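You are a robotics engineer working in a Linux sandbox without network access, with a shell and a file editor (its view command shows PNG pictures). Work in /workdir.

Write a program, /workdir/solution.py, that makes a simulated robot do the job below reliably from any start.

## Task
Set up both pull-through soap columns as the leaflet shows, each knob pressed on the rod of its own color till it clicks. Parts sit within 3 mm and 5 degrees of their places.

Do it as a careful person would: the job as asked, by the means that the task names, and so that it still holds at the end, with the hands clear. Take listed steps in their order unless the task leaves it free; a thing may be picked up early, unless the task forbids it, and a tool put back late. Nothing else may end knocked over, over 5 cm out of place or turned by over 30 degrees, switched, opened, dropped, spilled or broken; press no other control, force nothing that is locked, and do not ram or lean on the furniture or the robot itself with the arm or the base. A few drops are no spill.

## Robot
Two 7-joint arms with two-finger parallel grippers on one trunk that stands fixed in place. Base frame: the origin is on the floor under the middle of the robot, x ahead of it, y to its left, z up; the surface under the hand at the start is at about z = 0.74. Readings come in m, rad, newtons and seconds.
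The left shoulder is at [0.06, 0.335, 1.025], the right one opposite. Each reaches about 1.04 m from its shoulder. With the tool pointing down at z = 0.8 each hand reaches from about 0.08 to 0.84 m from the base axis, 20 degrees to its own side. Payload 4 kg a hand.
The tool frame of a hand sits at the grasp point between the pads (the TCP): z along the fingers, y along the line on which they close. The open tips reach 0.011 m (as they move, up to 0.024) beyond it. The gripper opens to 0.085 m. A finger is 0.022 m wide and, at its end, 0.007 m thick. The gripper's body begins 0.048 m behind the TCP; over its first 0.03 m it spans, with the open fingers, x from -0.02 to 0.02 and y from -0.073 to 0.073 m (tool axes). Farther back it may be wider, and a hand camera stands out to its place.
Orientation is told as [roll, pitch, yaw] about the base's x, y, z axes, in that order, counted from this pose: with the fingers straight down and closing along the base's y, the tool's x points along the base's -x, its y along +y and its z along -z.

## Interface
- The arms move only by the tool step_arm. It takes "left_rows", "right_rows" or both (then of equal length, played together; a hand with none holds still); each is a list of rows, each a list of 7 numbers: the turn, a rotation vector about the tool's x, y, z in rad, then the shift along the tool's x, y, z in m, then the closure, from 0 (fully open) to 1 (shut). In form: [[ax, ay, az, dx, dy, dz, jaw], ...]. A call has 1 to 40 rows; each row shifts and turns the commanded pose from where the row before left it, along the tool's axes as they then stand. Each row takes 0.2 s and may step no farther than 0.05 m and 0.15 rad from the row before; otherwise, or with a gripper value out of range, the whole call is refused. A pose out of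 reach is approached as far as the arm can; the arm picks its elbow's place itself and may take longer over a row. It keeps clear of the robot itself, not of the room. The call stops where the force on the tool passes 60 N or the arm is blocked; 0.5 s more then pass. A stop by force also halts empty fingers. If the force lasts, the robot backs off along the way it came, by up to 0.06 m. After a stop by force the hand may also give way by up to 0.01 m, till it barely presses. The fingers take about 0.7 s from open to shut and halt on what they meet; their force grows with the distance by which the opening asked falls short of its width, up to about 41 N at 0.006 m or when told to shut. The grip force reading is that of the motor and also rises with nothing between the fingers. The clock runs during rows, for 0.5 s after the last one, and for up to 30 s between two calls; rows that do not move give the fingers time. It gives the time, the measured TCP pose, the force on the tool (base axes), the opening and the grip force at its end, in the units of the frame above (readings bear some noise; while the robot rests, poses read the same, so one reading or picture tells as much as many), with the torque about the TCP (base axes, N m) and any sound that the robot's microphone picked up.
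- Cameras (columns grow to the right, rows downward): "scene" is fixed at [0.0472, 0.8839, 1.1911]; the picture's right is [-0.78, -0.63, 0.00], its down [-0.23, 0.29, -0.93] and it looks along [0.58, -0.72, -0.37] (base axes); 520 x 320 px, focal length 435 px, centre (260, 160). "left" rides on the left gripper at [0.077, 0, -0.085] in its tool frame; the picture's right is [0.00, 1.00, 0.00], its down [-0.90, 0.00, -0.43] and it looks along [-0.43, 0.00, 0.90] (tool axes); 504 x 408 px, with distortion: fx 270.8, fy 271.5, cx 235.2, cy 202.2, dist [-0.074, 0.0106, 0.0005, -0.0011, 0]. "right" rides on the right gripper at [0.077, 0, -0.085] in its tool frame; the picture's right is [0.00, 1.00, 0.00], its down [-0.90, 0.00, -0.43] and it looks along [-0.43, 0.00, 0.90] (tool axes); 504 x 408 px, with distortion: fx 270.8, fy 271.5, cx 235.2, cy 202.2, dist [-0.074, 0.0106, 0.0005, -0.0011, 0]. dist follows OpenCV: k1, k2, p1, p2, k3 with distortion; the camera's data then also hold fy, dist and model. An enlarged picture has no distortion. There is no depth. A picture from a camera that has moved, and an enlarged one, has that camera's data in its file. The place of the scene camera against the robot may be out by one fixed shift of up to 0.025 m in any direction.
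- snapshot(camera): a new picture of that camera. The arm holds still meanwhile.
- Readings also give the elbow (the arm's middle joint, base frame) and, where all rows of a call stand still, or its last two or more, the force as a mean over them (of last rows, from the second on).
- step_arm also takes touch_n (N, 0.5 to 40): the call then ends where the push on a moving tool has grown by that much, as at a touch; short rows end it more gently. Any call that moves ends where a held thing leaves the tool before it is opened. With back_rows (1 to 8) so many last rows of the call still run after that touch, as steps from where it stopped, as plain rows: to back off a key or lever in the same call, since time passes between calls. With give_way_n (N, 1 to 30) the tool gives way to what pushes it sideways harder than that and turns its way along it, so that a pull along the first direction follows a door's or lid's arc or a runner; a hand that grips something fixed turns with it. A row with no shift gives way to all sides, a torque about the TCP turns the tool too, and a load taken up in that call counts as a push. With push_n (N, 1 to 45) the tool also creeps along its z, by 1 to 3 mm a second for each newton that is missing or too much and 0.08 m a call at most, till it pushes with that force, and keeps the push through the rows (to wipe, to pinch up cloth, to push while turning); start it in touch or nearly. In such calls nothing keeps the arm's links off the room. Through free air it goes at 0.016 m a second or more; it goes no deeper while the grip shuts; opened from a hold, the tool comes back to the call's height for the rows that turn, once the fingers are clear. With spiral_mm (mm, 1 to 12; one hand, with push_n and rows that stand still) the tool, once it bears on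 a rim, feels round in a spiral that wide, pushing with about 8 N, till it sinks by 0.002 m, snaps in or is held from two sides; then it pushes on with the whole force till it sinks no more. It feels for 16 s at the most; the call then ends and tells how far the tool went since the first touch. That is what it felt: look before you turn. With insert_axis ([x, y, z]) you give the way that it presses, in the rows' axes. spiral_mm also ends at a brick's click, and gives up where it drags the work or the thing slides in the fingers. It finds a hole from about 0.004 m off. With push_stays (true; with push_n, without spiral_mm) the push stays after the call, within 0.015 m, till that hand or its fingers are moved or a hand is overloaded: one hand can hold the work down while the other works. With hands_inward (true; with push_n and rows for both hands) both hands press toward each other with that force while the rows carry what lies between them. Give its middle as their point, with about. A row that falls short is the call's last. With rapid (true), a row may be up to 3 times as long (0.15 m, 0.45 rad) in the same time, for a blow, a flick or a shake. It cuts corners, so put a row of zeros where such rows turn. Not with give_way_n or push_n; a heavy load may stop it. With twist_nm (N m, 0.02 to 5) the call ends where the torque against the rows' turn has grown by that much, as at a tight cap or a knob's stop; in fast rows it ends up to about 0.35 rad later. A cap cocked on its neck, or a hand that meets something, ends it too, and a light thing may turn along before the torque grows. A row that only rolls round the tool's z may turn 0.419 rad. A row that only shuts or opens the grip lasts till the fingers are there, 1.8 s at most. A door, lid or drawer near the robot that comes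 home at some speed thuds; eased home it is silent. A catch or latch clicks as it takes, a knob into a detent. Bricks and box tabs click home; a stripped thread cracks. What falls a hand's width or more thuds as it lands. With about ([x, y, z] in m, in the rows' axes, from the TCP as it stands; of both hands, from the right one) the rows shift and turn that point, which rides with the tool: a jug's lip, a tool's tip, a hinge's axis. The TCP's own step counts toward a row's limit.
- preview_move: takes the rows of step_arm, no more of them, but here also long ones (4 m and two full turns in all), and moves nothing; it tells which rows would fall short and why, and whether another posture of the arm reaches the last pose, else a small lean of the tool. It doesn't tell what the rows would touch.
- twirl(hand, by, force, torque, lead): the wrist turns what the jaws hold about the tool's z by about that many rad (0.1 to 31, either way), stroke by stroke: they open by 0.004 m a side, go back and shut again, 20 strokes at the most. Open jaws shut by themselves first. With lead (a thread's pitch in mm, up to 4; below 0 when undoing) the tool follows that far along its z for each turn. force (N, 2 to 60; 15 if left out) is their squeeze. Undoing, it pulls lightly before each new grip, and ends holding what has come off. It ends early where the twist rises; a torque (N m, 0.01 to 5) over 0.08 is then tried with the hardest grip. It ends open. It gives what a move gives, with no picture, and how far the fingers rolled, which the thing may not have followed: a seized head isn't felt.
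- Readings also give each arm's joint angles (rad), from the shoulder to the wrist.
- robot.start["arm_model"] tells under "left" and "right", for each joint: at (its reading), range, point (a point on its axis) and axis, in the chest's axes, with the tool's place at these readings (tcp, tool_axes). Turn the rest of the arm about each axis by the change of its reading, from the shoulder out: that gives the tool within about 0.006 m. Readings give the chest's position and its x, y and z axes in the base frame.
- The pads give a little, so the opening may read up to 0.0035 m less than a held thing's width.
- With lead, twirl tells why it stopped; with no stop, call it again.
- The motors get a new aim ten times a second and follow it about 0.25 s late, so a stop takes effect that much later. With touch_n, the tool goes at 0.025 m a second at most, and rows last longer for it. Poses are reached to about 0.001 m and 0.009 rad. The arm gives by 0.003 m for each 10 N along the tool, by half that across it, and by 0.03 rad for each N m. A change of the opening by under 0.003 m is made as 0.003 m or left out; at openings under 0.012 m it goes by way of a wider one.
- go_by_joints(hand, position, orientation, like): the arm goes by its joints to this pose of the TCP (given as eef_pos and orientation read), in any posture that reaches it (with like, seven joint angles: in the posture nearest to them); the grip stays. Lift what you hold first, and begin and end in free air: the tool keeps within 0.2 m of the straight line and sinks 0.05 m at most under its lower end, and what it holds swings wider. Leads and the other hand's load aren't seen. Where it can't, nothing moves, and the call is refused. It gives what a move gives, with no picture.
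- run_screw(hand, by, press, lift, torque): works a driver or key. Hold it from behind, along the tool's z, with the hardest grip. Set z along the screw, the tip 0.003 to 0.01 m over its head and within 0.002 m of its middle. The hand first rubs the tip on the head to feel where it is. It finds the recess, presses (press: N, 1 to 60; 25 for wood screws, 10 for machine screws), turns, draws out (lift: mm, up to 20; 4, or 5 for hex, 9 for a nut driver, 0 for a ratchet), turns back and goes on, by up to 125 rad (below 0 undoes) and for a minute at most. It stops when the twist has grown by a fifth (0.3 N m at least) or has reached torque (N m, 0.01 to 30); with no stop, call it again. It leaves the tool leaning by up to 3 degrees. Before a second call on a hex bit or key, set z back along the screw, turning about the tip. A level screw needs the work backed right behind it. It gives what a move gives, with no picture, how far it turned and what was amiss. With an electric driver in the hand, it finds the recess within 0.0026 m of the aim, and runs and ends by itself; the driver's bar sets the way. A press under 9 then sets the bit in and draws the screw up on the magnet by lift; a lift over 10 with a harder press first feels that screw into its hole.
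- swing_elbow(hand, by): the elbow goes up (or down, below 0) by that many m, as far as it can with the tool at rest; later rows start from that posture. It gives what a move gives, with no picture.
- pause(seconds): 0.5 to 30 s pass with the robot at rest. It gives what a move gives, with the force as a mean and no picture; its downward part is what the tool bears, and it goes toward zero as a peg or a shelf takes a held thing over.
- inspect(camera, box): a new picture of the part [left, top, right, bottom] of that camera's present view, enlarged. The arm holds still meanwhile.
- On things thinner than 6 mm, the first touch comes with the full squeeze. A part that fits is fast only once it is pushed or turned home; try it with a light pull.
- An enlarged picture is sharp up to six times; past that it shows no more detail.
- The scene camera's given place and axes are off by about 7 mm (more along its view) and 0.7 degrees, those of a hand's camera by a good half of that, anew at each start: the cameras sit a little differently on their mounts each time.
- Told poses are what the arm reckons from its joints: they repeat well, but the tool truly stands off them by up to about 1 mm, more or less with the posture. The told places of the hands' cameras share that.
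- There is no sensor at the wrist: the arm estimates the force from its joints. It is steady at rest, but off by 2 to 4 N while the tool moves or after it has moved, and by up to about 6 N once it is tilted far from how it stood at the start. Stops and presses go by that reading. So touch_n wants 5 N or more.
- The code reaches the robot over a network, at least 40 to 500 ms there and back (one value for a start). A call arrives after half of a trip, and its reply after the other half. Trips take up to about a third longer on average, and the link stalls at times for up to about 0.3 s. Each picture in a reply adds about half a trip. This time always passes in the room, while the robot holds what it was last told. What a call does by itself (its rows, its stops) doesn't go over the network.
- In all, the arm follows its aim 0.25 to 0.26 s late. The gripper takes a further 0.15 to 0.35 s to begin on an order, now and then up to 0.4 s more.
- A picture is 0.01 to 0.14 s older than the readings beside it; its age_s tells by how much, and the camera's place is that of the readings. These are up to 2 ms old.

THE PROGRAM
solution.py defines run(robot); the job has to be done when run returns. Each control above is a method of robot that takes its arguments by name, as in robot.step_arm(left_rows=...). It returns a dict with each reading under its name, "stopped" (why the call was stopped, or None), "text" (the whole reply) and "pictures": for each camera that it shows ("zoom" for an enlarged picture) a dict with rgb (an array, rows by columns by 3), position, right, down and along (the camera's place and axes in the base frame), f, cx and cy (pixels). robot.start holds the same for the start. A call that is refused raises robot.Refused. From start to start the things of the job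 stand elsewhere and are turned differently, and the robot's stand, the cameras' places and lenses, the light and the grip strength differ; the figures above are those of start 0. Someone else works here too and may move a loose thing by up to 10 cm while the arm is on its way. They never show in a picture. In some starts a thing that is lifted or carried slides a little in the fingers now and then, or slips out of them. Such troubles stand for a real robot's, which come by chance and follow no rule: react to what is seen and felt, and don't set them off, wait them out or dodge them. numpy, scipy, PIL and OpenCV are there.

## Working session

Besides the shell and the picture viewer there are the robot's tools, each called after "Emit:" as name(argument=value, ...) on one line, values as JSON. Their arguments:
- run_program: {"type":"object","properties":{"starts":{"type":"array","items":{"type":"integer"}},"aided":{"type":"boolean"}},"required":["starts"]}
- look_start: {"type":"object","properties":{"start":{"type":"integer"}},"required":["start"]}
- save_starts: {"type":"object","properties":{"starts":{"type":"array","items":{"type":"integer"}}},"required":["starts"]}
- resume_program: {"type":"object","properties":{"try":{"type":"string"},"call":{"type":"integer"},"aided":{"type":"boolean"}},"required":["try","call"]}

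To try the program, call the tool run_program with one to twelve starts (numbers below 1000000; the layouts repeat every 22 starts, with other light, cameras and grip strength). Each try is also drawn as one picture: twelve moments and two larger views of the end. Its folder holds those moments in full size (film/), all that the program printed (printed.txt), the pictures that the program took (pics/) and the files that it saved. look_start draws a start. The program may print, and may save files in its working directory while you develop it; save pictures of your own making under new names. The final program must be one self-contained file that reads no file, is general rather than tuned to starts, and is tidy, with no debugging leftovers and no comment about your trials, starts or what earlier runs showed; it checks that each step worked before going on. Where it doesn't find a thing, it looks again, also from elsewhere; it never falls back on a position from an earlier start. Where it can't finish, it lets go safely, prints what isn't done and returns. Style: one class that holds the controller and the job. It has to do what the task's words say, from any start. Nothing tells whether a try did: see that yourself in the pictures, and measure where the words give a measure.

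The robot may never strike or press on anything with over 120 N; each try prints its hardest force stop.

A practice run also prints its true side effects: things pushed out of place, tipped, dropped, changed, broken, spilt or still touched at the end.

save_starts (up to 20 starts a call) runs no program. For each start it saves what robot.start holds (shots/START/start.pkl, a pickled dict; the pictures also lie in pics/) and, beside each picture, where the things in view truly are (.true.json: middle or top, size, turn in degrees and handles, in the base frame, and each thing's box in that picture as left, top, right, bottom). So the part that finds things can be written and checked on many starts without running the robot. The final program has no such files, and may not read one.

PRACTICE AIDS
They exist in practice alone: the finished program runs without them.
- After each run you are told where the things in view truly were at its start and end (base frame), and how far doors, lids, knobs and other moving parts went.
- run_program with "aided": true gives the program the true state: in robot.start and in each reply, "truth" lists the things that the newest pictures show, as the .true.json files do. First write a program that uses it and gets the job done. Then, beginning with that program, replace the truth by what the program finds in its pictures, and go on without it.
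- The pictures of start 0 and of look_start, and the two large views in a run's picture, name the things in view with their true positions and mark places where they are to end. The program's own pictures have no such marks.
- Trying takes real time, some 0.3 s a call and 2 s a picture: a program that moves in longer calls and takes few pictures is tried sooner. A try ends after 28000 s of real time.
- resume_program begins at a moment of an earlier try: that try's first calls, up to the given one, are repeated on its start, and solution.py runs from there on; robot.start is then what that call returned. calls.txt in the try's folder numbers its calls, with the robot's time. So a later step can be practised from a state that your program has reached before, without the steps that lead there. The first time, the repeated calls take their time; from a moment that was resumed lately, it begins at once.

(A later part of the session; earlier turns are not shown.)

```bash
cd /workdir && cat src/a_vision.py
```

```text
"""Sets up the two pull-through soap columns in the order that the leaflet shows.

Every thing on the table is a small model that is fitted to the edges and colours
in the pictures of the hand cameras. The cameras are calibrated on the stand. Each
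part is measured before it is gripped, in the grip, and again where it has been put.
"""
import functools
import itertools
from types import SimpleNamespace as Record

import cv2
import numpy as np
from scipy.ndimage import uniform_filter1d
from scipy.optimize import least_squares, linprog
from scipy.spatial.transform import Rotation

MM = 1e-3
TABLE = 0.74
UP = np.array([0.0, 0.0, 1.0])
PARTS = ('cup', 'yoke', 'tube', 'rod', 'guide', 'knob')
POCKET = 64 * MM  # from the stand's middle to that of a pocket

# The plan of the table: the corner of the first cell, the cell's size and the cell count.
PLAN_CORNER = np.array([0.14, -0.68])
CELL = 2 * MM
PLAN_SIZE = (440, 680)


# ---------------------------------------------------------------- geometry

def rotation(vector):
    return cv2.Rodrigues(np.array(vector, float))[0]


def rotation_vector(matrix):
    return Rotation.from_matrix(matrix).as_rotvec()


def unit(vectors):
    return vectors / (np.linalg.norm(vectors, axis=-1, keepdims=True) + 1e-12)


def frame(axes=np.eye(3), origin=(0, 0, 0)):
    pose = np.eye(4)
    pose[:3, :3], pose[:3, 3] = axes, origin
    return pose


def inverse(pose):
    return frame(pose[:3, :3].T, -pose[:3, :3].T @ pose[:3, 3])


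def apply(pose, points):
    return np.asarray(points) @ pose[:3, :3].T + pose[:3, 3]


def shifted(pose, shift):
    return frame(pose[:3, :3], pose[:3, 3] + shift)


def nudged(pose, step, pivot):
    """The pose shifted by step[:3] and turned by step[3:] about the pivot."""
    turn = rotation(step[3:])
    return frame(turn @ pose[:3, :3], turn @ (pose[:3, 3] - pivot) + pivot + step[:3])


def swing(start, end):
    """The rotation vector that takes one direction to another by the shortest way."""
    axis = np.cross(start, end)
    return unit(axis) * np.arctan2(np.linalg.norm(axis), np.dot(start, end))


def tilt_of(pose):
    return np.arccos(np.clip(pose[2, 2], -1, 1))


def way_of(pose):
    tilt = tilt_of(pose)
    return 'upright' if tilt < 0.9 else 'lying' if tilt < 2.3 else 'inverted'


def heading_of(pose):
    return np.arctan2(pose[1, 0], pose[0, 0])


def wrapped(angle, period=2 * np.pi):
    return (angle + period / 2) % period - period / 2


def ramp(value, zero, one):
    return np.clip((value - zero) / (one - zero), 0, 1)


# ---------------------------------------------------------------- models, in mm

def disc(radius, low, high, x=0):
    return x, 0, radius, radius, low, high, 1


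def block(half_x, half_y, low, high, x=0, y=0):
    return x, y, half_x, half_y, low, high, 0


def circle(radius, z, x=0, count=16):
    angle = np.arange(count) * 2 * np.pi / count
    return np.stack([x + radius * np.cos(angle), radius * np.sin(angle), np.full(count, z)], 1)


def lattice(xs, ys, zs):
    return np.array(list(itertools.product(xs, ys, zs)), float)


def rectangle(half_x, half_y, z, share=0.92):
    a, b = half_x * share, half_y * share
    return ([((-a, s * half_y, z), (a, s * half_y, z)) for s in (-1, 1)]
            + [((s * half_x, -b, z), (s * half_x, b, z)) for s in (-1, 1)])


def corners(solid):
    """The points whose hull is the solid."""
    x, y, half_x, half_y, low, high, is_round = solid
    if is_round:
        return np.vstack([circle(half_x, z, x, 24) for z in (low, high)])
    return lattice((x - half_x, x + half_x), (y - half_y, y + half_y), (low, high))


def surface(solids, spacing):
    """Points all over the solids, at most so many m apart."""
    points = []
    for x, y, half_x, half_y, low, high, is_round in solids:
        xs, ys, zs = (np.linspace(a, b, int((b - a) / spacing) + 2)
                      for a, b in ((x - half_x, x + half_x), (y - half_y, y + half_y), (low, high)))
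        if is_round:
            points += [circle(radius, z, x, int(7 * radius / spacing) + 4) for z in zs
                       for radius in (np.arange(half_x, 0, -spacing) if z in (low, high) else [half_x])]
        else:
            points += [lattice(xs[[0, -1]], ys, zs), lattice(xs, ys[[0, -1]], zs), lattice(xs, ys, zs[[0, -1]])]
    return np.unique(np.vstack(points), axis=0)


def model(solids, holes=(), rims=(), lines=(), barrels=(), dome=(), marks=(), spacing=3.0, **facts):
    """A shape: its solids less its holes, the edges that it shows, and marks that bear its colour.

    A rim is (x, radius, z), a barrel (x, radius, low, high) and the dome a profile of (radius, z).
    """
    points, tangents = [np.zeros((0, 3))], [np.zeros((0, 3))]
    for x, radius, z in rims:
        ring = circle(radius, z, x, max(10, round(2 * np.pi * radius / spacing)))
        points.append(ring)
        tangents.append(np.cross(UP, ring - [x, 0, z]))
    for start, end in np.reshape(lines, (-1, 2, 3)):
        points.append(np.linspace(start, end, max(3, round(np.linalg.norm(end - start) / spacing))))
        tangents.append(np.tile(end - start, (len(points[-1]), 1)))
    to_metres = np.array([MM] * 6 + [1])
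    solids = np.reshape(solids, (-1, 7)) * to_metres
    hull = np.vstack([corners(solid) for solid in solids])
    centre = (hull.min(0) + hull.max(0)) / 2
    return Record(solids=solids, holes=np.reshape(holes, (-1, 7)) * to_metres, hull=hull, centre=centre,
                  size=np.linalg.norm(hull - centre, axis=1).max(), spacing=spacing * MM,
                  points=np.vstack(points) * MM, tangents=unit(np.vstack(tangents)),
                  barrels=np.reshape(barrels, (-1, 4)) * MM, dome=np.reshape(dome, (-1, 2)) * MM,
                  marks=np.reshape(marks, (-1, 3)) * MM, **facts)


def both(*rows):
    """Rows that begin with an x, each at that x and at its mirror image."""
    return [(side * row[0], *row[1:]) for row in rows for side in (-1, 1)]


def fingertip(opening):
    """How far the fingers reach beyond the TCP at this opening, in m."""
    return np.sqrt(0.057 ** 2 - (opening / 2 - 0.0058) ** 2) - 0.0326


def finger_solids(opening):
    tip, inner = fingertip(opening) / MM, opening / MM / 2
    return [block(half_x, (outer - start) / 2, tip - back, tip - front, y=side * (inner + (outer + start) / 2))
            for half_x, start, outer, front, back in ((11, 0, 7.5, 0, 18), (12, 0, 18, 18, 38), (19, -4, 31, 38, 68))
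            for side in (-1, 1)] + [block(21, 50 + inner * 0.55, -95, -48)]


# level: the height of the edges by which a thing is first found. is_round: a turn about its axis is no change.
SHAPES = {
    'stand': model([block(119.7, 51.8, 0, 24), block(24, 10.5, 24, 66), *both(disc(3, 66, 75, 14))],
                   holes=both(disc(30.2, 18, 40, 64)), rims=both((64, 29.7, 18), (64, 31.64, 24), (14, 1.8, 75)),
                   lines=rectangle(119.45, 51.6, 24) + rectangle(23.8, 10.3, 65.6, 0.8), spacing=4,
                   marks=lattice(np.linspace(-110, 110, 12), np.linspace(-42, 42, 5), [20]),
                   level=24, is_round=False),
    'board': model([block(110, 155, 0, 6)], lines=rectangle(110, 155, 6), spacing=10,
                   marks=lattice(np.linspace(-100, 100, 9), np.linspace(-145, 145, 12), [6]),
                   level=6, is_round=False),
    'ring': model([disc(29, 0, 12)], holes=[disc(23, 6, 13)], rims=[(0, 29, 12), (0, 23, 12), (0, 29, 6), (0, 23, 6)],
                  marks=circle(26, 12, count=32), level=12, is_round=True),
    'leaflet': model([block(96.5 - x / 2, 210, 0, (x + 12) * 1.98, x / 2) for x in range(0, 133, 11)],
                     lines=[((-96.5, -200, 1), (-96.5, 200, 1)), ((37.5, -200, 265), (37.5, 200, 265)),
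                            *[((-96.5, y, 1), (37.5, y, 265)) for y in (-210, 210)]], spacing=10,
                     marks=[(-96.5 + 0.506 * z, y, z) for z in (3, 10) for y in range(-200, 201, 10)],
                     level=3, is_round=False),
    'cup': model([disc(29.7, 0, 20)], holes=[disc(26.5, 4, 21)], barrels=[(0, 29.7, 3, 18)],
                 rims=[(0, 29.7, 20), (0, 29.7, 1.1), (0, 27.68, 20), (0, 26.5, 4)],
                 marks=np.vstack([circle(24, 10, count=24), circle(12, 10, count=12)]), level=20, is_round=True),
    'yoke': model([block(38, 12.05, 0, 8.8), *both(disc(34, 0, 8.8, 64))],
                  holes=both(disc(26.9, -1, 10, 64), disc(3.6, -1, 10, 14)),
                  rims=both((64, 34, 8.5), (64, 34, 0.3), (64, 28, 8.8), (64, 26.9, 0), (14, 4.67, 8.8), (14, 3.6, 0)),
                  lines=[((-29, y, z), (29, y, z)) for y in (-12.05, 12.05) for z in (0.3, 8.5)],
                  marks=np.vstack([circle(30.5, 6, -64, 24), circle(30.5, 6, 64, 24),
                                   lattice(range(-28, 29, 8), (-8, 8), [6])]), level=9, is_round=False),
    'tube': model([disc(25.8, 0, 90)], holes=[disc(23.4, -1, 91)], barrels=[(0, 25.8, 4, 86)],
                  rims=[(0, 25.8, 90), (0, 23.4, 90), (0, 25.8, 0), (0, 23.4, 0)],
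                  marks=np.vstack([circle(24, z, count=20) for z in range(5, 90, 10)]), level=90, is_round=True),
    'rod': model([disc(22.1, 0, 2.5), disc(4, 2.5, 125)], rims=[(0, 22.1, 2.5), (0, 22.1, 0), (0, 2.7, 126)],
                 barrels=[(0, 4, 12, 123)], marks=circle(19, 2, count=24), level=3, is_round=True),
    'guide': model([disc(28, 6, 15), disc(23, 0, 6)], holes=[disc(18, -1, 16)], barrels=[(0, 28, 7, 14)],
                   rims=[(0, 28, 15), (0, 28, 6), (0, 18, 15), (0, 9.5, 15), (0, 4.6, 15), (0, 23, 0), (0, 18, 0)],
                   marks=circle(23, 11, count=24), level=15, is_round=True),
    'rod top': model([disc(4, 100, 124.6)], rims=[(0, 2.7, 126), (0, 4, 124.6)], barrels=[(0, 4, 102, 124)],
                     spacing=1, level=126, is_round=True),
    'knob': model([disc(11.6, 0, 2), disc(12.5, 2, 17.3), disc(9.5, 17.3, 21)], holes=[disc(5.5, -1, 3)],
                  rims=[(0, 5.5, 0)], spacing=1.4,
                  dome=[(11.6, 0), (12.5, 2), (12.5, 16.8), (11.8, 18.6), (10.1, 20.2), (5.5, 21.8), (0, 22.3)],
                  marks=np.vstack([circle(8.5, 4, count=10), circle(8.5, 15, count=10)]), level=14, is_round=True),
}


def new_thing(kind, colour, pose=None, shape=None):
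    return Record(kind=kind, colour=colour, shape=shape or SHAPES[kind], pose=pose, match=0.0, evidence=0.0,
                  was_lifted=False)


def moved(thing, pose):
    return Record(**{**vars(thing), 'pose': pose})


def by_edges(thing):
    """The thing, to be told by its edges alone if the hand's shadow would change its colour."""
    return Record(**{**vars(thing), 'colour': None if thing.colour in ('white', 'black') else thing.colour})


def among(thing, things):
    return any(thing is other for other in things)


def centre_of(thing):
    return apply(thing.pose, thing.shape.centre)


def pivot_of(thing):
    return apply(thing.pose, UP * thing.shape.level * MM)


def gap(one, other):
    return np.linalg.norm(centre_of(one) - centre_of(other))


def overlap(one, other, depth):
    """The share of one thing's surface that lies inside the other thing by more than that depth."""
    def within(solids, inset):
        x, y, half_x, half_y, low, high, is_round = solids.T[..., None]
        x, y = abs(points[:, 0] - x), abs(points[:, 1] - y)
        beyond = np.where(is_round, np.hypot(x, y) - half_x, np.maximum(x - half_x, y - half_y))
        return (np.maximum(beyond, np.maximum(low - points[:, 2], points[:, 2] - high)) < -inset).any(0)

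    points = apply(inverse(other.pose) @ one.pose, surface(one.shape.solids, 6 * MM))
    return (within(other.shape.solids, depth) & ~within(other.shape.holes, -depth)).mean()


def hides(shape, points, eye, margin):
    """Which points the shape, grown by the margin, hides from the eye; all in the shape's own frame."""
    reach = np.linalg.norm(eye - points, axis=1)
    dx, dy, dz = ((eye - points) / reach[:, None] + 1e-9).T

    def slab(start, step, low, high):
        ends = (low - start) / step, (high - start) / step
        return np.minimum(*ends), np.maximum(*ends)

    def passage(solids, grow):
        x, y, half_x, half_y, low, high, is_round = solids.T[..., None]
        x, y, half_x, half_y = points[:, 0] - x, points[:, 1] - y, half_x + grow, half_y + grow
        (x0, x1), (y0, y1) = slab(x, dx, -half_x, half_x), slab(y, dy, -half_y, half_y)
        z0, z1 = slab(points[:, 2], dz, low - grow, high + grow)
        flat = dx * dx + dy * dy
        middle = -(x * dx + y * dy) / flat
        half = np.sqrt(np.maximum(middle ** 2 - (x * x + y * y - half_x ** 2) / flat, 0))
        return (np.maximum(np.where(is_round, middle - half, np.maximum(x0, y0)), np.maximum(z0, 0)),
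                np.minimum(np.where(is_round, middle + half, np.minimum(x1, y1)), np.minimum(z1, reach)))

    enter, leave = passage(shape.solids, margin)
    inside = leave - enter
    if len(shape.holes):
        start, end = passage(shape.holes, -margin)
        inside -= np.maximum(np.minimum(leave[:, None], end) - np.maximum(enter[:, None], start), 0).sum(1)
    return (inside > 0.1 * MM).any(0)


def outline(shape, eye):
    """Points on the shape's edges and silhouettes that the eye sees, and their tangents."""
    points, tangents = [shape.points], [shape.tangents]
    for x, radius, low, high in shape.barrels:
        bearing = np.arctan2(eye[1], eye[0] - x)
        spread = np.arccos(min(1, radius / (np.hypot(eye[0] - x, eye[1]) + 1e-9)))
        heights = np.linspace(low, high, max(2, round((high - low) / shape.spacing)))
        for angle in (bearing - spread, bearing + spread) if spread > 0.2 else ():
            points.append(lattice([x + radius * np.cos(angle)], [radius * np.sin(angle)], heights))
            tangents.append(np.tile(UP, (len(heights), 1)))
    points, tangents = np.vstack(points), np.vstack(tangents)
    seen = ~hides(shape, points, eye, -0.2 * MM)
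    points, tangents = points[seen], tangents[seen]
    if len(shape.dome):
        limb = limb_of(shape, eye)
        points, tangents = np.vstack([points, limb]), np.vstack([tangents, unit(np.roll(limb, 1, 0) - np.roll(limb, -1, 0))])
    return points, tangents


def limb_of(shape, eye, count=56):
    """Evenly spaced points on the silhouette of a convex, round body."""
    skin = (circle(1, 0, count=48)[:, None] * shape.dome[:, :1] + UP * shape.dome[:, 1:]).reshape(-1, 3)
    local = (skin - eye) @ rotation(swing(UP, unit(shape.centre - eye) + 1e-9))
    flat = (local[:, :2] / np.maximum(local[:, 2:], MM)).astype(np.float32)
    ring = cv2.convexHull(flat, returnPoints=False)[:, 0]
    ring = np.r_[ring, ring[0]]
    length = np.r_[0, np.cumsum(np.linalg.norm(np.diff(flat[ring], axis=0), axis=1))]
    return np.stack([np.interp(np.arange(count) / count * length[-1], length, column) for column in skin[ring].T], 1)


# ---------------------------------------------------------------- pictures

def new_view(picture, hand, blockers):
    """A picture, with the things in it that ride on the hand."""
< truncated lines 329-477 >
...ved(thing, nudged(thing.pose, basis @ best, pivot_of(thing))), drift + best, stride * 0.62
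    return thing


def edge_offsets(part, reach):
    """How far along its normal each point's edge lies in the picture, in pixels, and which have one."""
    steps = np.arange(-reach - 1, reach + 1.01, 0.5)
    normals, line = part.normals[:, None], part.pixels[:part.count, None]
    profile = sum(sample(layer(part.view, 'image', 0), line + normals * steps[:, None] + side * normals[..., ::-1] * [-1, 1])
                  for side in (-1.5, 0, 1.5)) / 3
    slope = np.linalg.norm(profile[:, 2:] - profile[:, :-2], axis=2)
    before, here, after = slope[:, :-2], slope[:, 1:-1], slope[:, 2:]
    merit = ((here > before) & (here >= after) & (here > 2)) * np.sqrt(here) * np.exp(-2 * (steps[2:-2] / reach) ** 2)
    peak = np.arange(part.count), merit.argmax(1)
    fine = 0.25 * (before - after)[peak] / np.minimum((before - 2 * here + after)[peak], -1e-6)
    return steps[2:-2][peak[1]] + np.clip(fine, -0.5, 0.5), merit[peak] > 0


def refine(thing, views, others, doubt):
    """The pose by least squares on the edges, with how well it then agrees with the pictures."""
    drift = np.zeros(6)
    for reach in np.array([1.6, 1.2, 0.9, 0.7, 0.5, 0.5]) * MM:
        found, basis = traces(thing, views, others), freedom(thing, doubt)
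        if not found:
            break
        rows, offsets, widths = [], [], []
        for part in found:
            pixels = max(2.0, np.round(reach * part.scale))
            offset, valid = edge_offsets(part, pixels)
            rows.append((part.normals[:, None] @ part.motion[:part.count])[valid, 0] @ basis)
            offsets.append(offset[valid])
            widths.append(np.full(valid.sum(), max(0.6, pixels / 4)))
        rows, offsets, widths, step = np.vstack(rows), np.hstack(offsets), np.hstack(widths), np.zeros(6)
        for _ in range(4):
            weighted = rows.T / (widths ** 2 + (offsets - rows @ step) ** 2)
            step = np.linalg.solve(weighted @ rows + np.eye(6), weighted @ offsets - drift)
        thing, drift = moved(thing, nudged(thing.pose, basis @ step, pivot_of(thing))), drift + step
    return judged(thing, views, others)


def support(found):
    """The share of the traced outlines that has an edge along it, however faint."""
    along = [(sample(part.view.edges, part.pixels[None, :part.count])[0] * part.doubled).sum(1) for part in found]
    return np.clip(uniform_filter1d(np.hstack(along), 9) / 0.15, -1, 1).mean()


def judged(thing, views, others):
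    """The thing with its match (1 is perfect) and with the evidence for it, which grows with what is seen."""
    thing, found = moved(thing, thing.pose), traces(thing, views, others)
    thing.match, thing.evidence = 0.0, 0.0
    if found:
        edges, colours = agreement(thing, found, np.zeros((1, 6)), 0)
        thing.match = edges[0] * ramp(colours[0], 0.05, 0.4)
        if thing.kind == 'tube':
            thing.match = 0.3 * thing.match + 0.55 * support(found) ** 3
        thing.evidence = (thing.match - 0.3) * sum(part.count for part in found)
    return thing


def fit(thing, views, others, doubt):
    found = refine(search(thing, views, others, doubt), views, others, doubt)
    for view in views:
        view.cache.clear()
    return found


def likeliest(fits):
    return max(fits, default=None, key=lambda found: found.evidence)


# ---------------------------------------------------------------- searching the table

def to_cells(points):
    return (np.asarray(points)[..., :2] - PLAN_CORNER) / CELL


def plan_points(height):
    return np.dstack([*(np.indices(PLAN_SIZE) * CELL + PLAN_CORNER[:, None, None]), np.full(PLAN_SIZE, height)])


def silhouettes(view, things, grow):
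    """The pixels that these things cover, and so many more around them."""
    mask = np.zeros(view.size[::-1], np.uint8)
    for thing in things:
        for solid in thing.shape.solids:
            pixels = project(view, apply(thing.pose, corners(solid)))
            cv2.fillConvexPoly(mask, cv2.convexHull(np.rint(np.clip(pixels, -2e4, 2e4)).astype(np.int32)), 1)
    return cv2.dilate(mask, np.ones((2 * grow + 1, 2 * grow + 1))) > 0


def unexplained(view, things):
    """The view without what the hand and the known things account for."""
    solid = [thing for thing in things if thing.kind not in ('table', 'board')]
    free = ~silhouettes(view, solid + view.blockers, 3)
    rims = np.zeros(free.shape, bool)
    for flat in things:
        if flat.kind in ('table', 'board'):
            area = silhouettes(view, [flat], 2)
            rims |= area & (cv2.erode(area.astype(np.uint8), np.ones((11, 11))) == 0)
    return Record(**{**vars(view), 'cache': {}, 'free': free, 'novel': (free & ~rims)[..., None]})


def table_gray(views):
    """The colour of the bare table top in these views."""
    colours = []
    for view in views:
        points = lattice(np.arange(0.35, 0.7, 0.01), np.arange(-0.5, 0.5, 0.01), [TABLE])
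        colours.extend(sample(smoothed(view.rgb), project(view, points[in_sight(view, points, [])])[None])[0])
    colours = np.array(colours)
    return np.median(colours[(np.ptp(colours, axis=1) < 0.28 * colours.max(1)) & (colours.max(1) > 50)], 0)


def table_plan(views, height, colour):
    """The views' edge fields and their tint of that colour, laid over each other on the plane at that height.

    Clear plastic has no colour; the strength of the edges, which its glints raise, stands in for it.
    """
    layers, cover = np.zeros((*PLAN_SIZE, 3), np.float32), np.full(PLAN_SIZE, 0.5, np.float32)
    for view in views:
        pixels = project(view, plan_points(height))
        valid = ((pixels > 2) & (pixels < view.size - 3)).all(2)
        valid &= sample(view.free.astype(np.float32), pixels) > 0.5
        field = sample(layer(view, 'edges', 0), pixels)[valid]
        angle = np.arctan2(field[:, 1], field[:, 0]) / 2
        across = [(np.gradient(pixels, axis=axis)[valid] * np.c_[np.cos(angle), np.sin(angle)]).sum(1) for axis in (0, 1)]
        angle, strength = 2 * np.arctan2(across[1], across[0]), np.hypot(*field.T)
        tone = sample(layer(view, colour, 0), pixels)[valid] if colour else 0 * angle
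        layers[valid] += np.c_[strength * np.cos(angle), strength * np.sin(angle), tone]
        cover += valid
        view.cache.clear()
    cosine, sine, tone = cv2.split(cv2.GaussianBlur(layers / cover[..., None], (0, 0), 0.7))
    return cosine, sine, tone if colour else np.hypot(cosine, sine)


def table_top(views):
    """The table as a thing: the rectangle around all the gray that the views show."""
    bare = (table_plan([unexplained(view, []) for view in views], TABLE, 'gray')[2] > 0.35).astype(np.uint8)
    _, labels, sizes, _ = cv2.connectedComponentsWithStats(cv2.morphologyEx(bare, cv2.MORPH_OPEN, np.ones((9, 9))))
    cells = np.argwhere((labels > 0) & (sizes[labels, cv2.CC_STAT_AREA] > 5000)).astype(np.float32)
    middle, size, angle = cv2.minAreaRect(cells)
    pose = frame(rotation(UP * np.radians(angle)), [*(PLAN_CORNER + np.array(middle) * CELL), TABLE])
    return new_thing('table', 'gray', pose, model([block(*np.array(size) * CELL / MM / 2, -1, 0)]))


def lies_over(flat, points, margin=0.0):
    """Which of the points lie over the flat thing, that far or farther inside its edge."""
    return (abs(apply(inverse(flat.pose), points)[..., :2]) < flat.shape.solids[0, 2:4] - margin).all(-1)


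def resting_tilt(kind, way):
    return np.radians({'upright': 0, 'lying': 98 if kind in ('rod', 'knob') else 91, 'inverted': 180}[way])


def floor_under(points, things):
    """The height of the table, a board, a board's ring or the stand's foot under each point."""
    floor = np.full(len(points), TABLE)
    for thing in things:
        if thing.kind == 'board':
            floor[lies_over(thing, points)] += 6 * MM
        elif thing.kind == 'ring':
            floor[abs(np.linalg.norm((points - thing.pose[:3, 3])[:, :2], axis=1) - 0.026) < 0.003] += 6 * MM
        elif thing.kind == 'stand':
            x, y, _ = apply(inverse(thing.pose), points).T
            floor += lies_over(thing, points, 2 * MM) * np.where(np.hypot(abs(x) - POCKET, y) < 0.032, 18, 24) * MM
    return floor


def settled(thing, others):
    """The thing as it would rest there, on one level or across an edge."""
    axis, origin, tilt = thing.pose[:3, 2], thing.pose[:3, 3], resting_tilt(thing.kind, way_of(thing.pose))
    axes = rotation(swing(axis, unit(axis * [1, 1, 0]) * np.sin(tilt) + UP * np.cos(tilt))) @ thing.pose[:3, :3]
    foot = surface(thing.shape.solids, MM) @ axes.T
    foot = foot[foot[:, 2] < foot[:, 2].min() + 25 * MM]
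    floor = floor_under(origin + foot, others)
    *slope, height = linprog([*(axes @ thing.shape.centre)[:2], 1], -np.c_[foot[:, :2], np.ones(len(foot))],
                             foot[:, 2] - floor, bounds=[np.array([-0.4, 0.4]) * (np.ptp(floor) > 0)] * 2 + [(None, None)]).x
    return moved(thing, frame(rotation(swing(UP, unit(UP - [*slope, 0]))) @ axes, [*origin[:2], height]))


def response(shape, pose, height, layers):
    """For each cell of the plan, how well the shape fits there; a lone straight edge counts for little."""
    half = int(shape.size / CELL) + 10

    def filtered(plane, points, values):
        kernel = np.zeros((2 * half + 1, 2 * half + 1), np.float32)
        np.add.at(kernel, tuple(np.rint(points[:, :2] / CELL + half).astype(int).T), values)
        return cv2.filter2D(plane, -1, kernel, borderType=cv2.BORDER_CONSTANT)

    points, tangents = outline(shape, apply(inverse(pose), [0, 0, 3]))
    points, tangents, marks = apply(pose, points), tangents @ pose[:3, :3].T, apply(pose, shape.marks)
    near = abs(points[:, 2] - height) < (15 if way_of(pose) == 'upright' else 30) * MM
    points, angles = points[near], 2 * np.arctan2(tangents[near, 0], -tangents[near, 1])
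    side = np.linalg.svd(points[:, :2], full_matrices=False)[0].sum(1) > 0
    one, other = (np.maximum(sum(filtered(plane, points[mask], wave(angles[mask]) / len(angles))
                                 for plane, wave in zip(layers, (np.cos, np.sin))), 0) for mask in (side, ~side))
    total = 0.25 * (one + other) + 1.5 * np.sqrt(one * other)
    if len(marks):
        area = np.zeros((2 * half + 1, 2 * half + 1), np.uint8)
        cv2.fillConvexPoly(area, cv2.convexHull(np.rint(marks[:, 1::-1] / CELL + half).astype(np.int32)), 1)
        around = (np.argwhere(cv2.dilate(area, np.ones((19, 19))) > cv2.dilate(area, np.ones((11, 11)))) - half) * CELL
        total += filtered(layers[2], np.vstack([marks[:, :2], around]),
                          np.r_[np.full(len(marks), 1 / len(marks)), np.full(len(around), -0.8 / len(around))])
    return total


def resting(shape, axes, point):
    """The pose in which the shape, so turned, has its middle over the point and its lowest part level with it."""
    return frame(axes, point - axes @ shape.centre * [1, 1, 0] - UP * (shape.hull @ axes[2]).min())


def candidates(thing, way, views, region, floor, count):
    """The likeliest poses of the thing, resting in that way at that height, among the plan's cells in the region."""
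    shape, turns = thing.shape, attitudes(thing.kind, way)
    poses = [resting(shape, axes, UP * floor) for axes in turns]
    height = apply(poses[0], UP * shape.level * MM if way == 'upright' else shape.centre)[2]
    layers = table_plan(views, height, thing.colour)
    best, which, found = np.zeros(PLAN_SIZE), np.zeros(PLAN_SIZE, int), []
    for index, pose in enumerate(poses):
        merit = response(shape, pose, height, layers) * region
        best, which = np.maximum(best, merit), np.where(merit > best, index, which)
    for _ in range(count):
        cell = np.unravel_index(best.argmax(), PLAN_SIZE)
        if best[cell] > 0.05:
            found.append(shifted(poses[which[cell]], [*(PLAN_CORNER + np.array(cell) * CELL), 0]))
        cv2.circle(best, cell[::-1], max(8, int(shape.size / CELL) // 3 + 3), -1, -1)
    return found


def attitudes(kind, way):
    """The turns in which a thing may rest in that way."""
    if kind == 'leaflet':
        headings = range(-45, 46, 5)
    elif way == 'lying':
        headings = range(0, 180 if kind == 'tube' else 360, 10)
    else:
        headings = [0] if SHAPES[kind].is_round else range(0, 180, 6)
    return [rotation(UP * heading) @ rotation([0, resting_tilt(kind, way), 0]) for heading in np.radians(headings)]


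def clearest(thing, views, others, count):
    """The views, each from a place of its own, that show the thing best."""
    chosen = []
    for part in sorted(traces(thing, views, others), key=lambda part: -part.share * np.sqrt(part.scale)):
        if all(np.linalg.norm(part.view.camera[:3, 3] - view.camera[:3, 3]) > 0.01 for view in chosen):
            chosen.append(part.view)
    return chosen[:count]


def other_attitudes(thing):
    """The thing at its present place in the other ways in which it could rest or lean there."""
    present, way = thing.pose[:3, :3], way_of(thing.pose)
    turns = [rotation(0.3 * axis) @ present for axis in circle(1, 0, count=4)]
    if way == 'lying' or not thing.shape.is_round:
        turns += [rotation(UP * angle) @ present for angle in (-0.12, 0.12)]
    if way == 'upright':
        turns += [rotation(swing(present[:, 2], UP)) @ present]
    if thing.kind in ('cup', 'guide', 'knob'):
        turns += attitudes(thing.kind, 'upright') + attitudes(thing.kind, 'inverted')
    if thing.kind == 'knob':
        turns += attitudes('knob', 'lying')[::4]
    anchor = UP * thing.shape.level * MM if way == 'upright' and thing.kind in ('tube', 'rod') else thing.shape.centre
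    return [moved(thing, frame(axes, apply(thing.pose, anchor) - axes @ anchor)) for axes in turns]


def levelled(pose):
    return frame(rotation(UP * heading_of(pose)), [*pose[:2, 3], TABLE])


def mount_correction(stand, sightings):
    """The camera's true pose in its told one, from views of the stand that were each fitted on their own."""
    def as_pose(values):
        return frame(rotation(values[3:]), values[:3])

    def residuals(values):
        mount, place, *slips = values.reshape(-1, 6) * doubts
        pose, parts = nudged(level, place, level[:3, 3]), [values]
        for (seen, part), slip in zip(sightings, slips):
            view = Record(**{**vars(part.view), 'camera': part.view.told @ as_pose(slip) @ as_pose(mount)})
            pixels = project(view, apply(pose @ inverse(seen.pose), part.points[:part.count]))
            parts.append(((pixels - part.pixels[:part.count]) * part.normals).sum(1) / 0.6)
        return np.hstack(parts)

    level = levelled(stand.pose)
    doubts = np.array([[4, 4, 4, 7, 7, 7], [20, 20, 0.4, 0.1, 0.1, 100]] + [[0.4] * 3 + [1.2] * 3] * len(sightings)) * MM
    mount, place = least_squares(residuals, np.zeros(doubts.size), method='lm').x.reshape(-1, 6)[:2] * doubts[:2]
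    return as_pose(mount), nudged(level, place, level[:3, 3])
```

```bash
cd /workdir && sed -n 326,480p src/a_vision.py
```

```text
def new_view(picture, hand, blockers):
    """A picture, with the things in it that ride on the hand."""
    axes = Rotation.from_matrix(np.transpose([picture['right'], picture['down'], picture['along']])).as_matrix()
    told = frame(axes, picture['position'])
    rgb = np.asarray(picture['rgb'], np.uint8)
    return Record(hand=hand, told=told, camera=told, f=picture['f'], middle=np.array([picture['cx'], picture['cy']]) - 0.5,
                  rgb=rgb, size=np.array(rgb.shape[1::-1]), edges=edge_field(smoothed(rgb)), novel=True,
                  blockers=blockers, gray=None, cache={})


def smoothed(rgb):
    return cv2.GaussianBlur(rgb.astype(np.float32), (0, 0), 0.7)


def project(view, points):
    local = apply(inverse(view.camera), points)
    return view.middle + view.f * local[..., :2] / np.maximum(local[..., 2:], 1e-3)


def sample(image, pixels):
    pixels = pixels.astype(np.float32)
    return cv2.remap(image, pixels[..., 0], pixels[..., 1], cv2.INTER_LINEAR, borderMode=cv2.BORDER_REPLICATE)


def in_sight(view, points, others):
    """Which points lie in the picture with none of the other things before them."""
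    pixels, eye = project(view, points), view.camera[:3, 3]
    seen = ((pixels > 4) & (pixels < view.size - 5)).all(1)
    for other in [*view.blockers, *others]:
        if not seen.any():
            break
        offset = centre_of(other) - eye
        if np.linalg.norm(np.cross(unit(points[seen] - eye), offset), axis=1).min() < other.shape.size + 2 * MM:
            back = inverse(other.pose)
            margin = {'hand': 1.0, 'board': -1.0, 'ring': -0.5}.get(other.kind, 0.5) * MM
            seen[seen] = ~hides(other.shape, apply(back, points[seen]), apply(back, eye), margin)
    return seen


def tint(image, gray, colour):
    """How much each pixel has the colour, from 0 to 1, judged against the gray of the table."""
    red, green, blue = np.log((image + 4) / (gray.astype(np.float32) + 4)).transpose(2, 0, 1)
    warm, yellow, light = red - green, green - blue, np.maximum(red, green)
    if colour == 'orange':
        return ramp(warm, 0.34, 0.48) * ramp(yellow, 0.1, 0.25)
    if colour == 'brown':
        return ramp(warm, 0.17, 0.24) * ramp(warm, 0.55, 0.42) * ramp(yellow, 0.15, 0.25) * ramp(light, -0.9, -0.5)
    if colour == 'tan':
        reddish = np.maximum(ramp(warm, 0.04, 0.09), ramp(image[..., 0], 240, 250))  # bright light clips the red
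        return reddish * ramp(warm, 0.24, 0.18) * ramp(yellow, 0.1, 0.18) * ramp(light, -0.4, -0.1)
    if colour == 'pink':
        return ramp(warm, 0.15, 0.3) * ramp(yellow, 0.12, 0.0)
    if colour == 'teal':
        return ramp(warm, -0.12, -0.25)
    if colour == 'gray':
        return ramp(np.hypot(warm, yellow), 0.12, 0.07) * ramp(abs(light), 0.7, 0.5)
    if colour == 'white':
        return ramp(np.hypot(warm, yellow), 0.2, 0.1) * ramp(light, -0.05, min(0.3, np.log(255 / gray.max())))
    return ramp(np.hypot(warm, yellow), 0.25, 0.12) * ramp(light, -0.3, -0.6)


def edge_field(image):
    """The directions of sharp edges as doubled angles: about 1 long on an edge, near 0 in grain and soft shade."""
    detail = image - cv2.GaussianBlur(image, (0, 0), 3)
    gx, gy = cv2.Sobel(detail, -1, 1, 0), cv2.Sobel(detail, -1, 0, 1)
    xx, yy, xy = (cv2.GaussianBlur(cv2.transform(a * b, np.ones((1, 3))), (0, 0), 0.7)
                  for a, b in ((gx, gx), (gy, gy), (gx, gy)))
    energy = xx + yy
    grain = float(np.percentile(energy[::3, ::3], 40))
    scale = np.maximum(energy, 0.15 * cv2.dilate(energy, np.ones((7, 7)))) + 3 * grain + 4
    return np.dstack([xx - yy, 2 * xy]) / scale[..., None]


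def layer(view, name, blur):
    """The view's image, its edge field or one of its tints, blurred by about that many pixels."""
    key = name, 0 if blur < 1.2 else min(16, 2 ** round(np.log2(blur)))
    if key not in view.cache:
        if key[1]:
            view.cache[key] = cv2.GaussianBlur(layer(view, name, 0), (0, 0), key[1])
        elif name == 'image':
            view.cache[key] = smoothed(view.rgb)
        elif name == 'edges':
            view.cache[key] = view.edges * view.novel
        else:
            view.cache[key] = tint(layer(view, 'image', 0), view.gray, name)
    return view.cache[key]


# ---------------------------------------------------------------- fitting a model to pictures

def trace(thing, view, others):
    """Where the thing's edges and marks lie in the view, and how they move with its pose."""
    eye, axes, pivot = view.camera[:3, 3], view.camera[:3, :3], pivot_of(thing)
    points, tangents = outline(thing.shape, apply(inverse(thing.pose), eye))
    points, marks = apply(thing.pose, points), apply(thing.pose, thing.shape.marks)
    seen = in_sight(view, points, others)
    if seen.sum() < 8:
        return None
    marks = marks[in_sight(view, marks, [other for other in others if other.kind != 'board'])]
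    tangents, points = tangents[seen] @ thing.pose[:3, :3].T, np.vstack([points[seen], marks])
    local = (points - eye) @ axes
    by_shift = (axes.T[:2] - (local[:, :2] / local[:, 2:])[..., None] * axes[:, 2]) * (view.f / local[:, 2, None, None])
    along = unit((by_shift[:len(tangents)] @ tangents[..., None])[..., 0])
    normals = along[:, ::-1] * [-1, 1]
    return Record(view=view, points=points, pixels=project(view, points), count=len(normals), normals=normals,
                  doubled=np.stack([normals[:, 0] ** 2 - normals[:, 1] ** 2, 2 * normals.prod(1)], 1),
                  motion=np.concatenate([by_shift, np.cross((points - pivot)[:, None], by_shift)], 2),
                  scale=view.f / np.median(local[:, 2]), share=seen.mean())


def traces(thing, views, others):
    return [found for found in (trace(thing, view, others) for view in views) if found]


def agreement(thing, found, steps, blur):
    """For each small change of the pose: how well the edges agree, and how well the colour does."""
    edges, colours = [], [np.zeros((len(steps), 0))]
    for part in found:
        pixels = part.pixels + (steps @ part.motion.reshape(-1, 6).T).reshape(len(steps), -1, 2)
        field = sample(layer(part.view, 'edges', blur * part.scale), pixels[:, :part.count])
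        edges.append(field[..., 0] * part.doubled[:, 0] + field[..., 1] * part.doubled[:, 1])
        if thing.colour and len(part.pixels) > part.count:
            colours.append(sample(layer(part.view, thing.colour, blur * part.scale), pixels[:, part.count:]))
    colours = np.hstack(colours)
    return np.hstack(edges).mean(1), colours.mean(1) if colours.size else np.ones(len(steps))


def freedom(thing, doubt):
    """The pose's doubts (sideways, height, tilt, heading) as columns of steps; a round thing has no spin."""
    sideways, height, tilt, heading = doubt
    turns = thing.pose[:3, :3] * [tilt, tilt, 1e-6 if thing.shape.is_round else heading]
    return np.block([[np.diag([sideways, sideways, height]), np.zeros((3, 3))], [np.zeros((3, 3)), turns]])


def search(thing, views, others, doubt):
    """The pose near the thing's that agrees best with the pictures, by random steps that grow shorter."""
    random, drift = np.random.default_rng(0), np.zeros(6)
    lever = 0.6 * np.linalg.norm(thing.shape.hull - UP * thing.shape.level * MM, axis=1).max()
    limits = np.array(doubt)[[0, 0, 1, 2, 2, 3]] * [1, 1, 1, lever, lever, 0 if thing.shape.is_round else lever]
    stride = max(limits[0], min(limits.max(), 2 * limits[0]))
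    while stride > 0.5 * MM:
        found, basis = traces(thing, views, others), freedom(thing, doubt)
        if not found:
            break
        best = np.zeros(6)
        for share in (1, 0.6):
            trials = random.normal(size=(300, 6)) * np.minimum(1, stride * share / (limits + 1e-9))
            trials = best + np.vstack([np.zeros(6), trials])
            edges, colours = agreement(thing, found, trials @ basis.T, 0.45 * stride)
            best = trials[np.argmax(edges + 0.3 * colours - 0.004 * ((drift + trials) ** 2).sum(1))]
        thing, drift, stride = moved(thing, nudged(thing.pose, basis @ best, pivot_of(thing))), drift + best, stride * 0.62
    return thing
```

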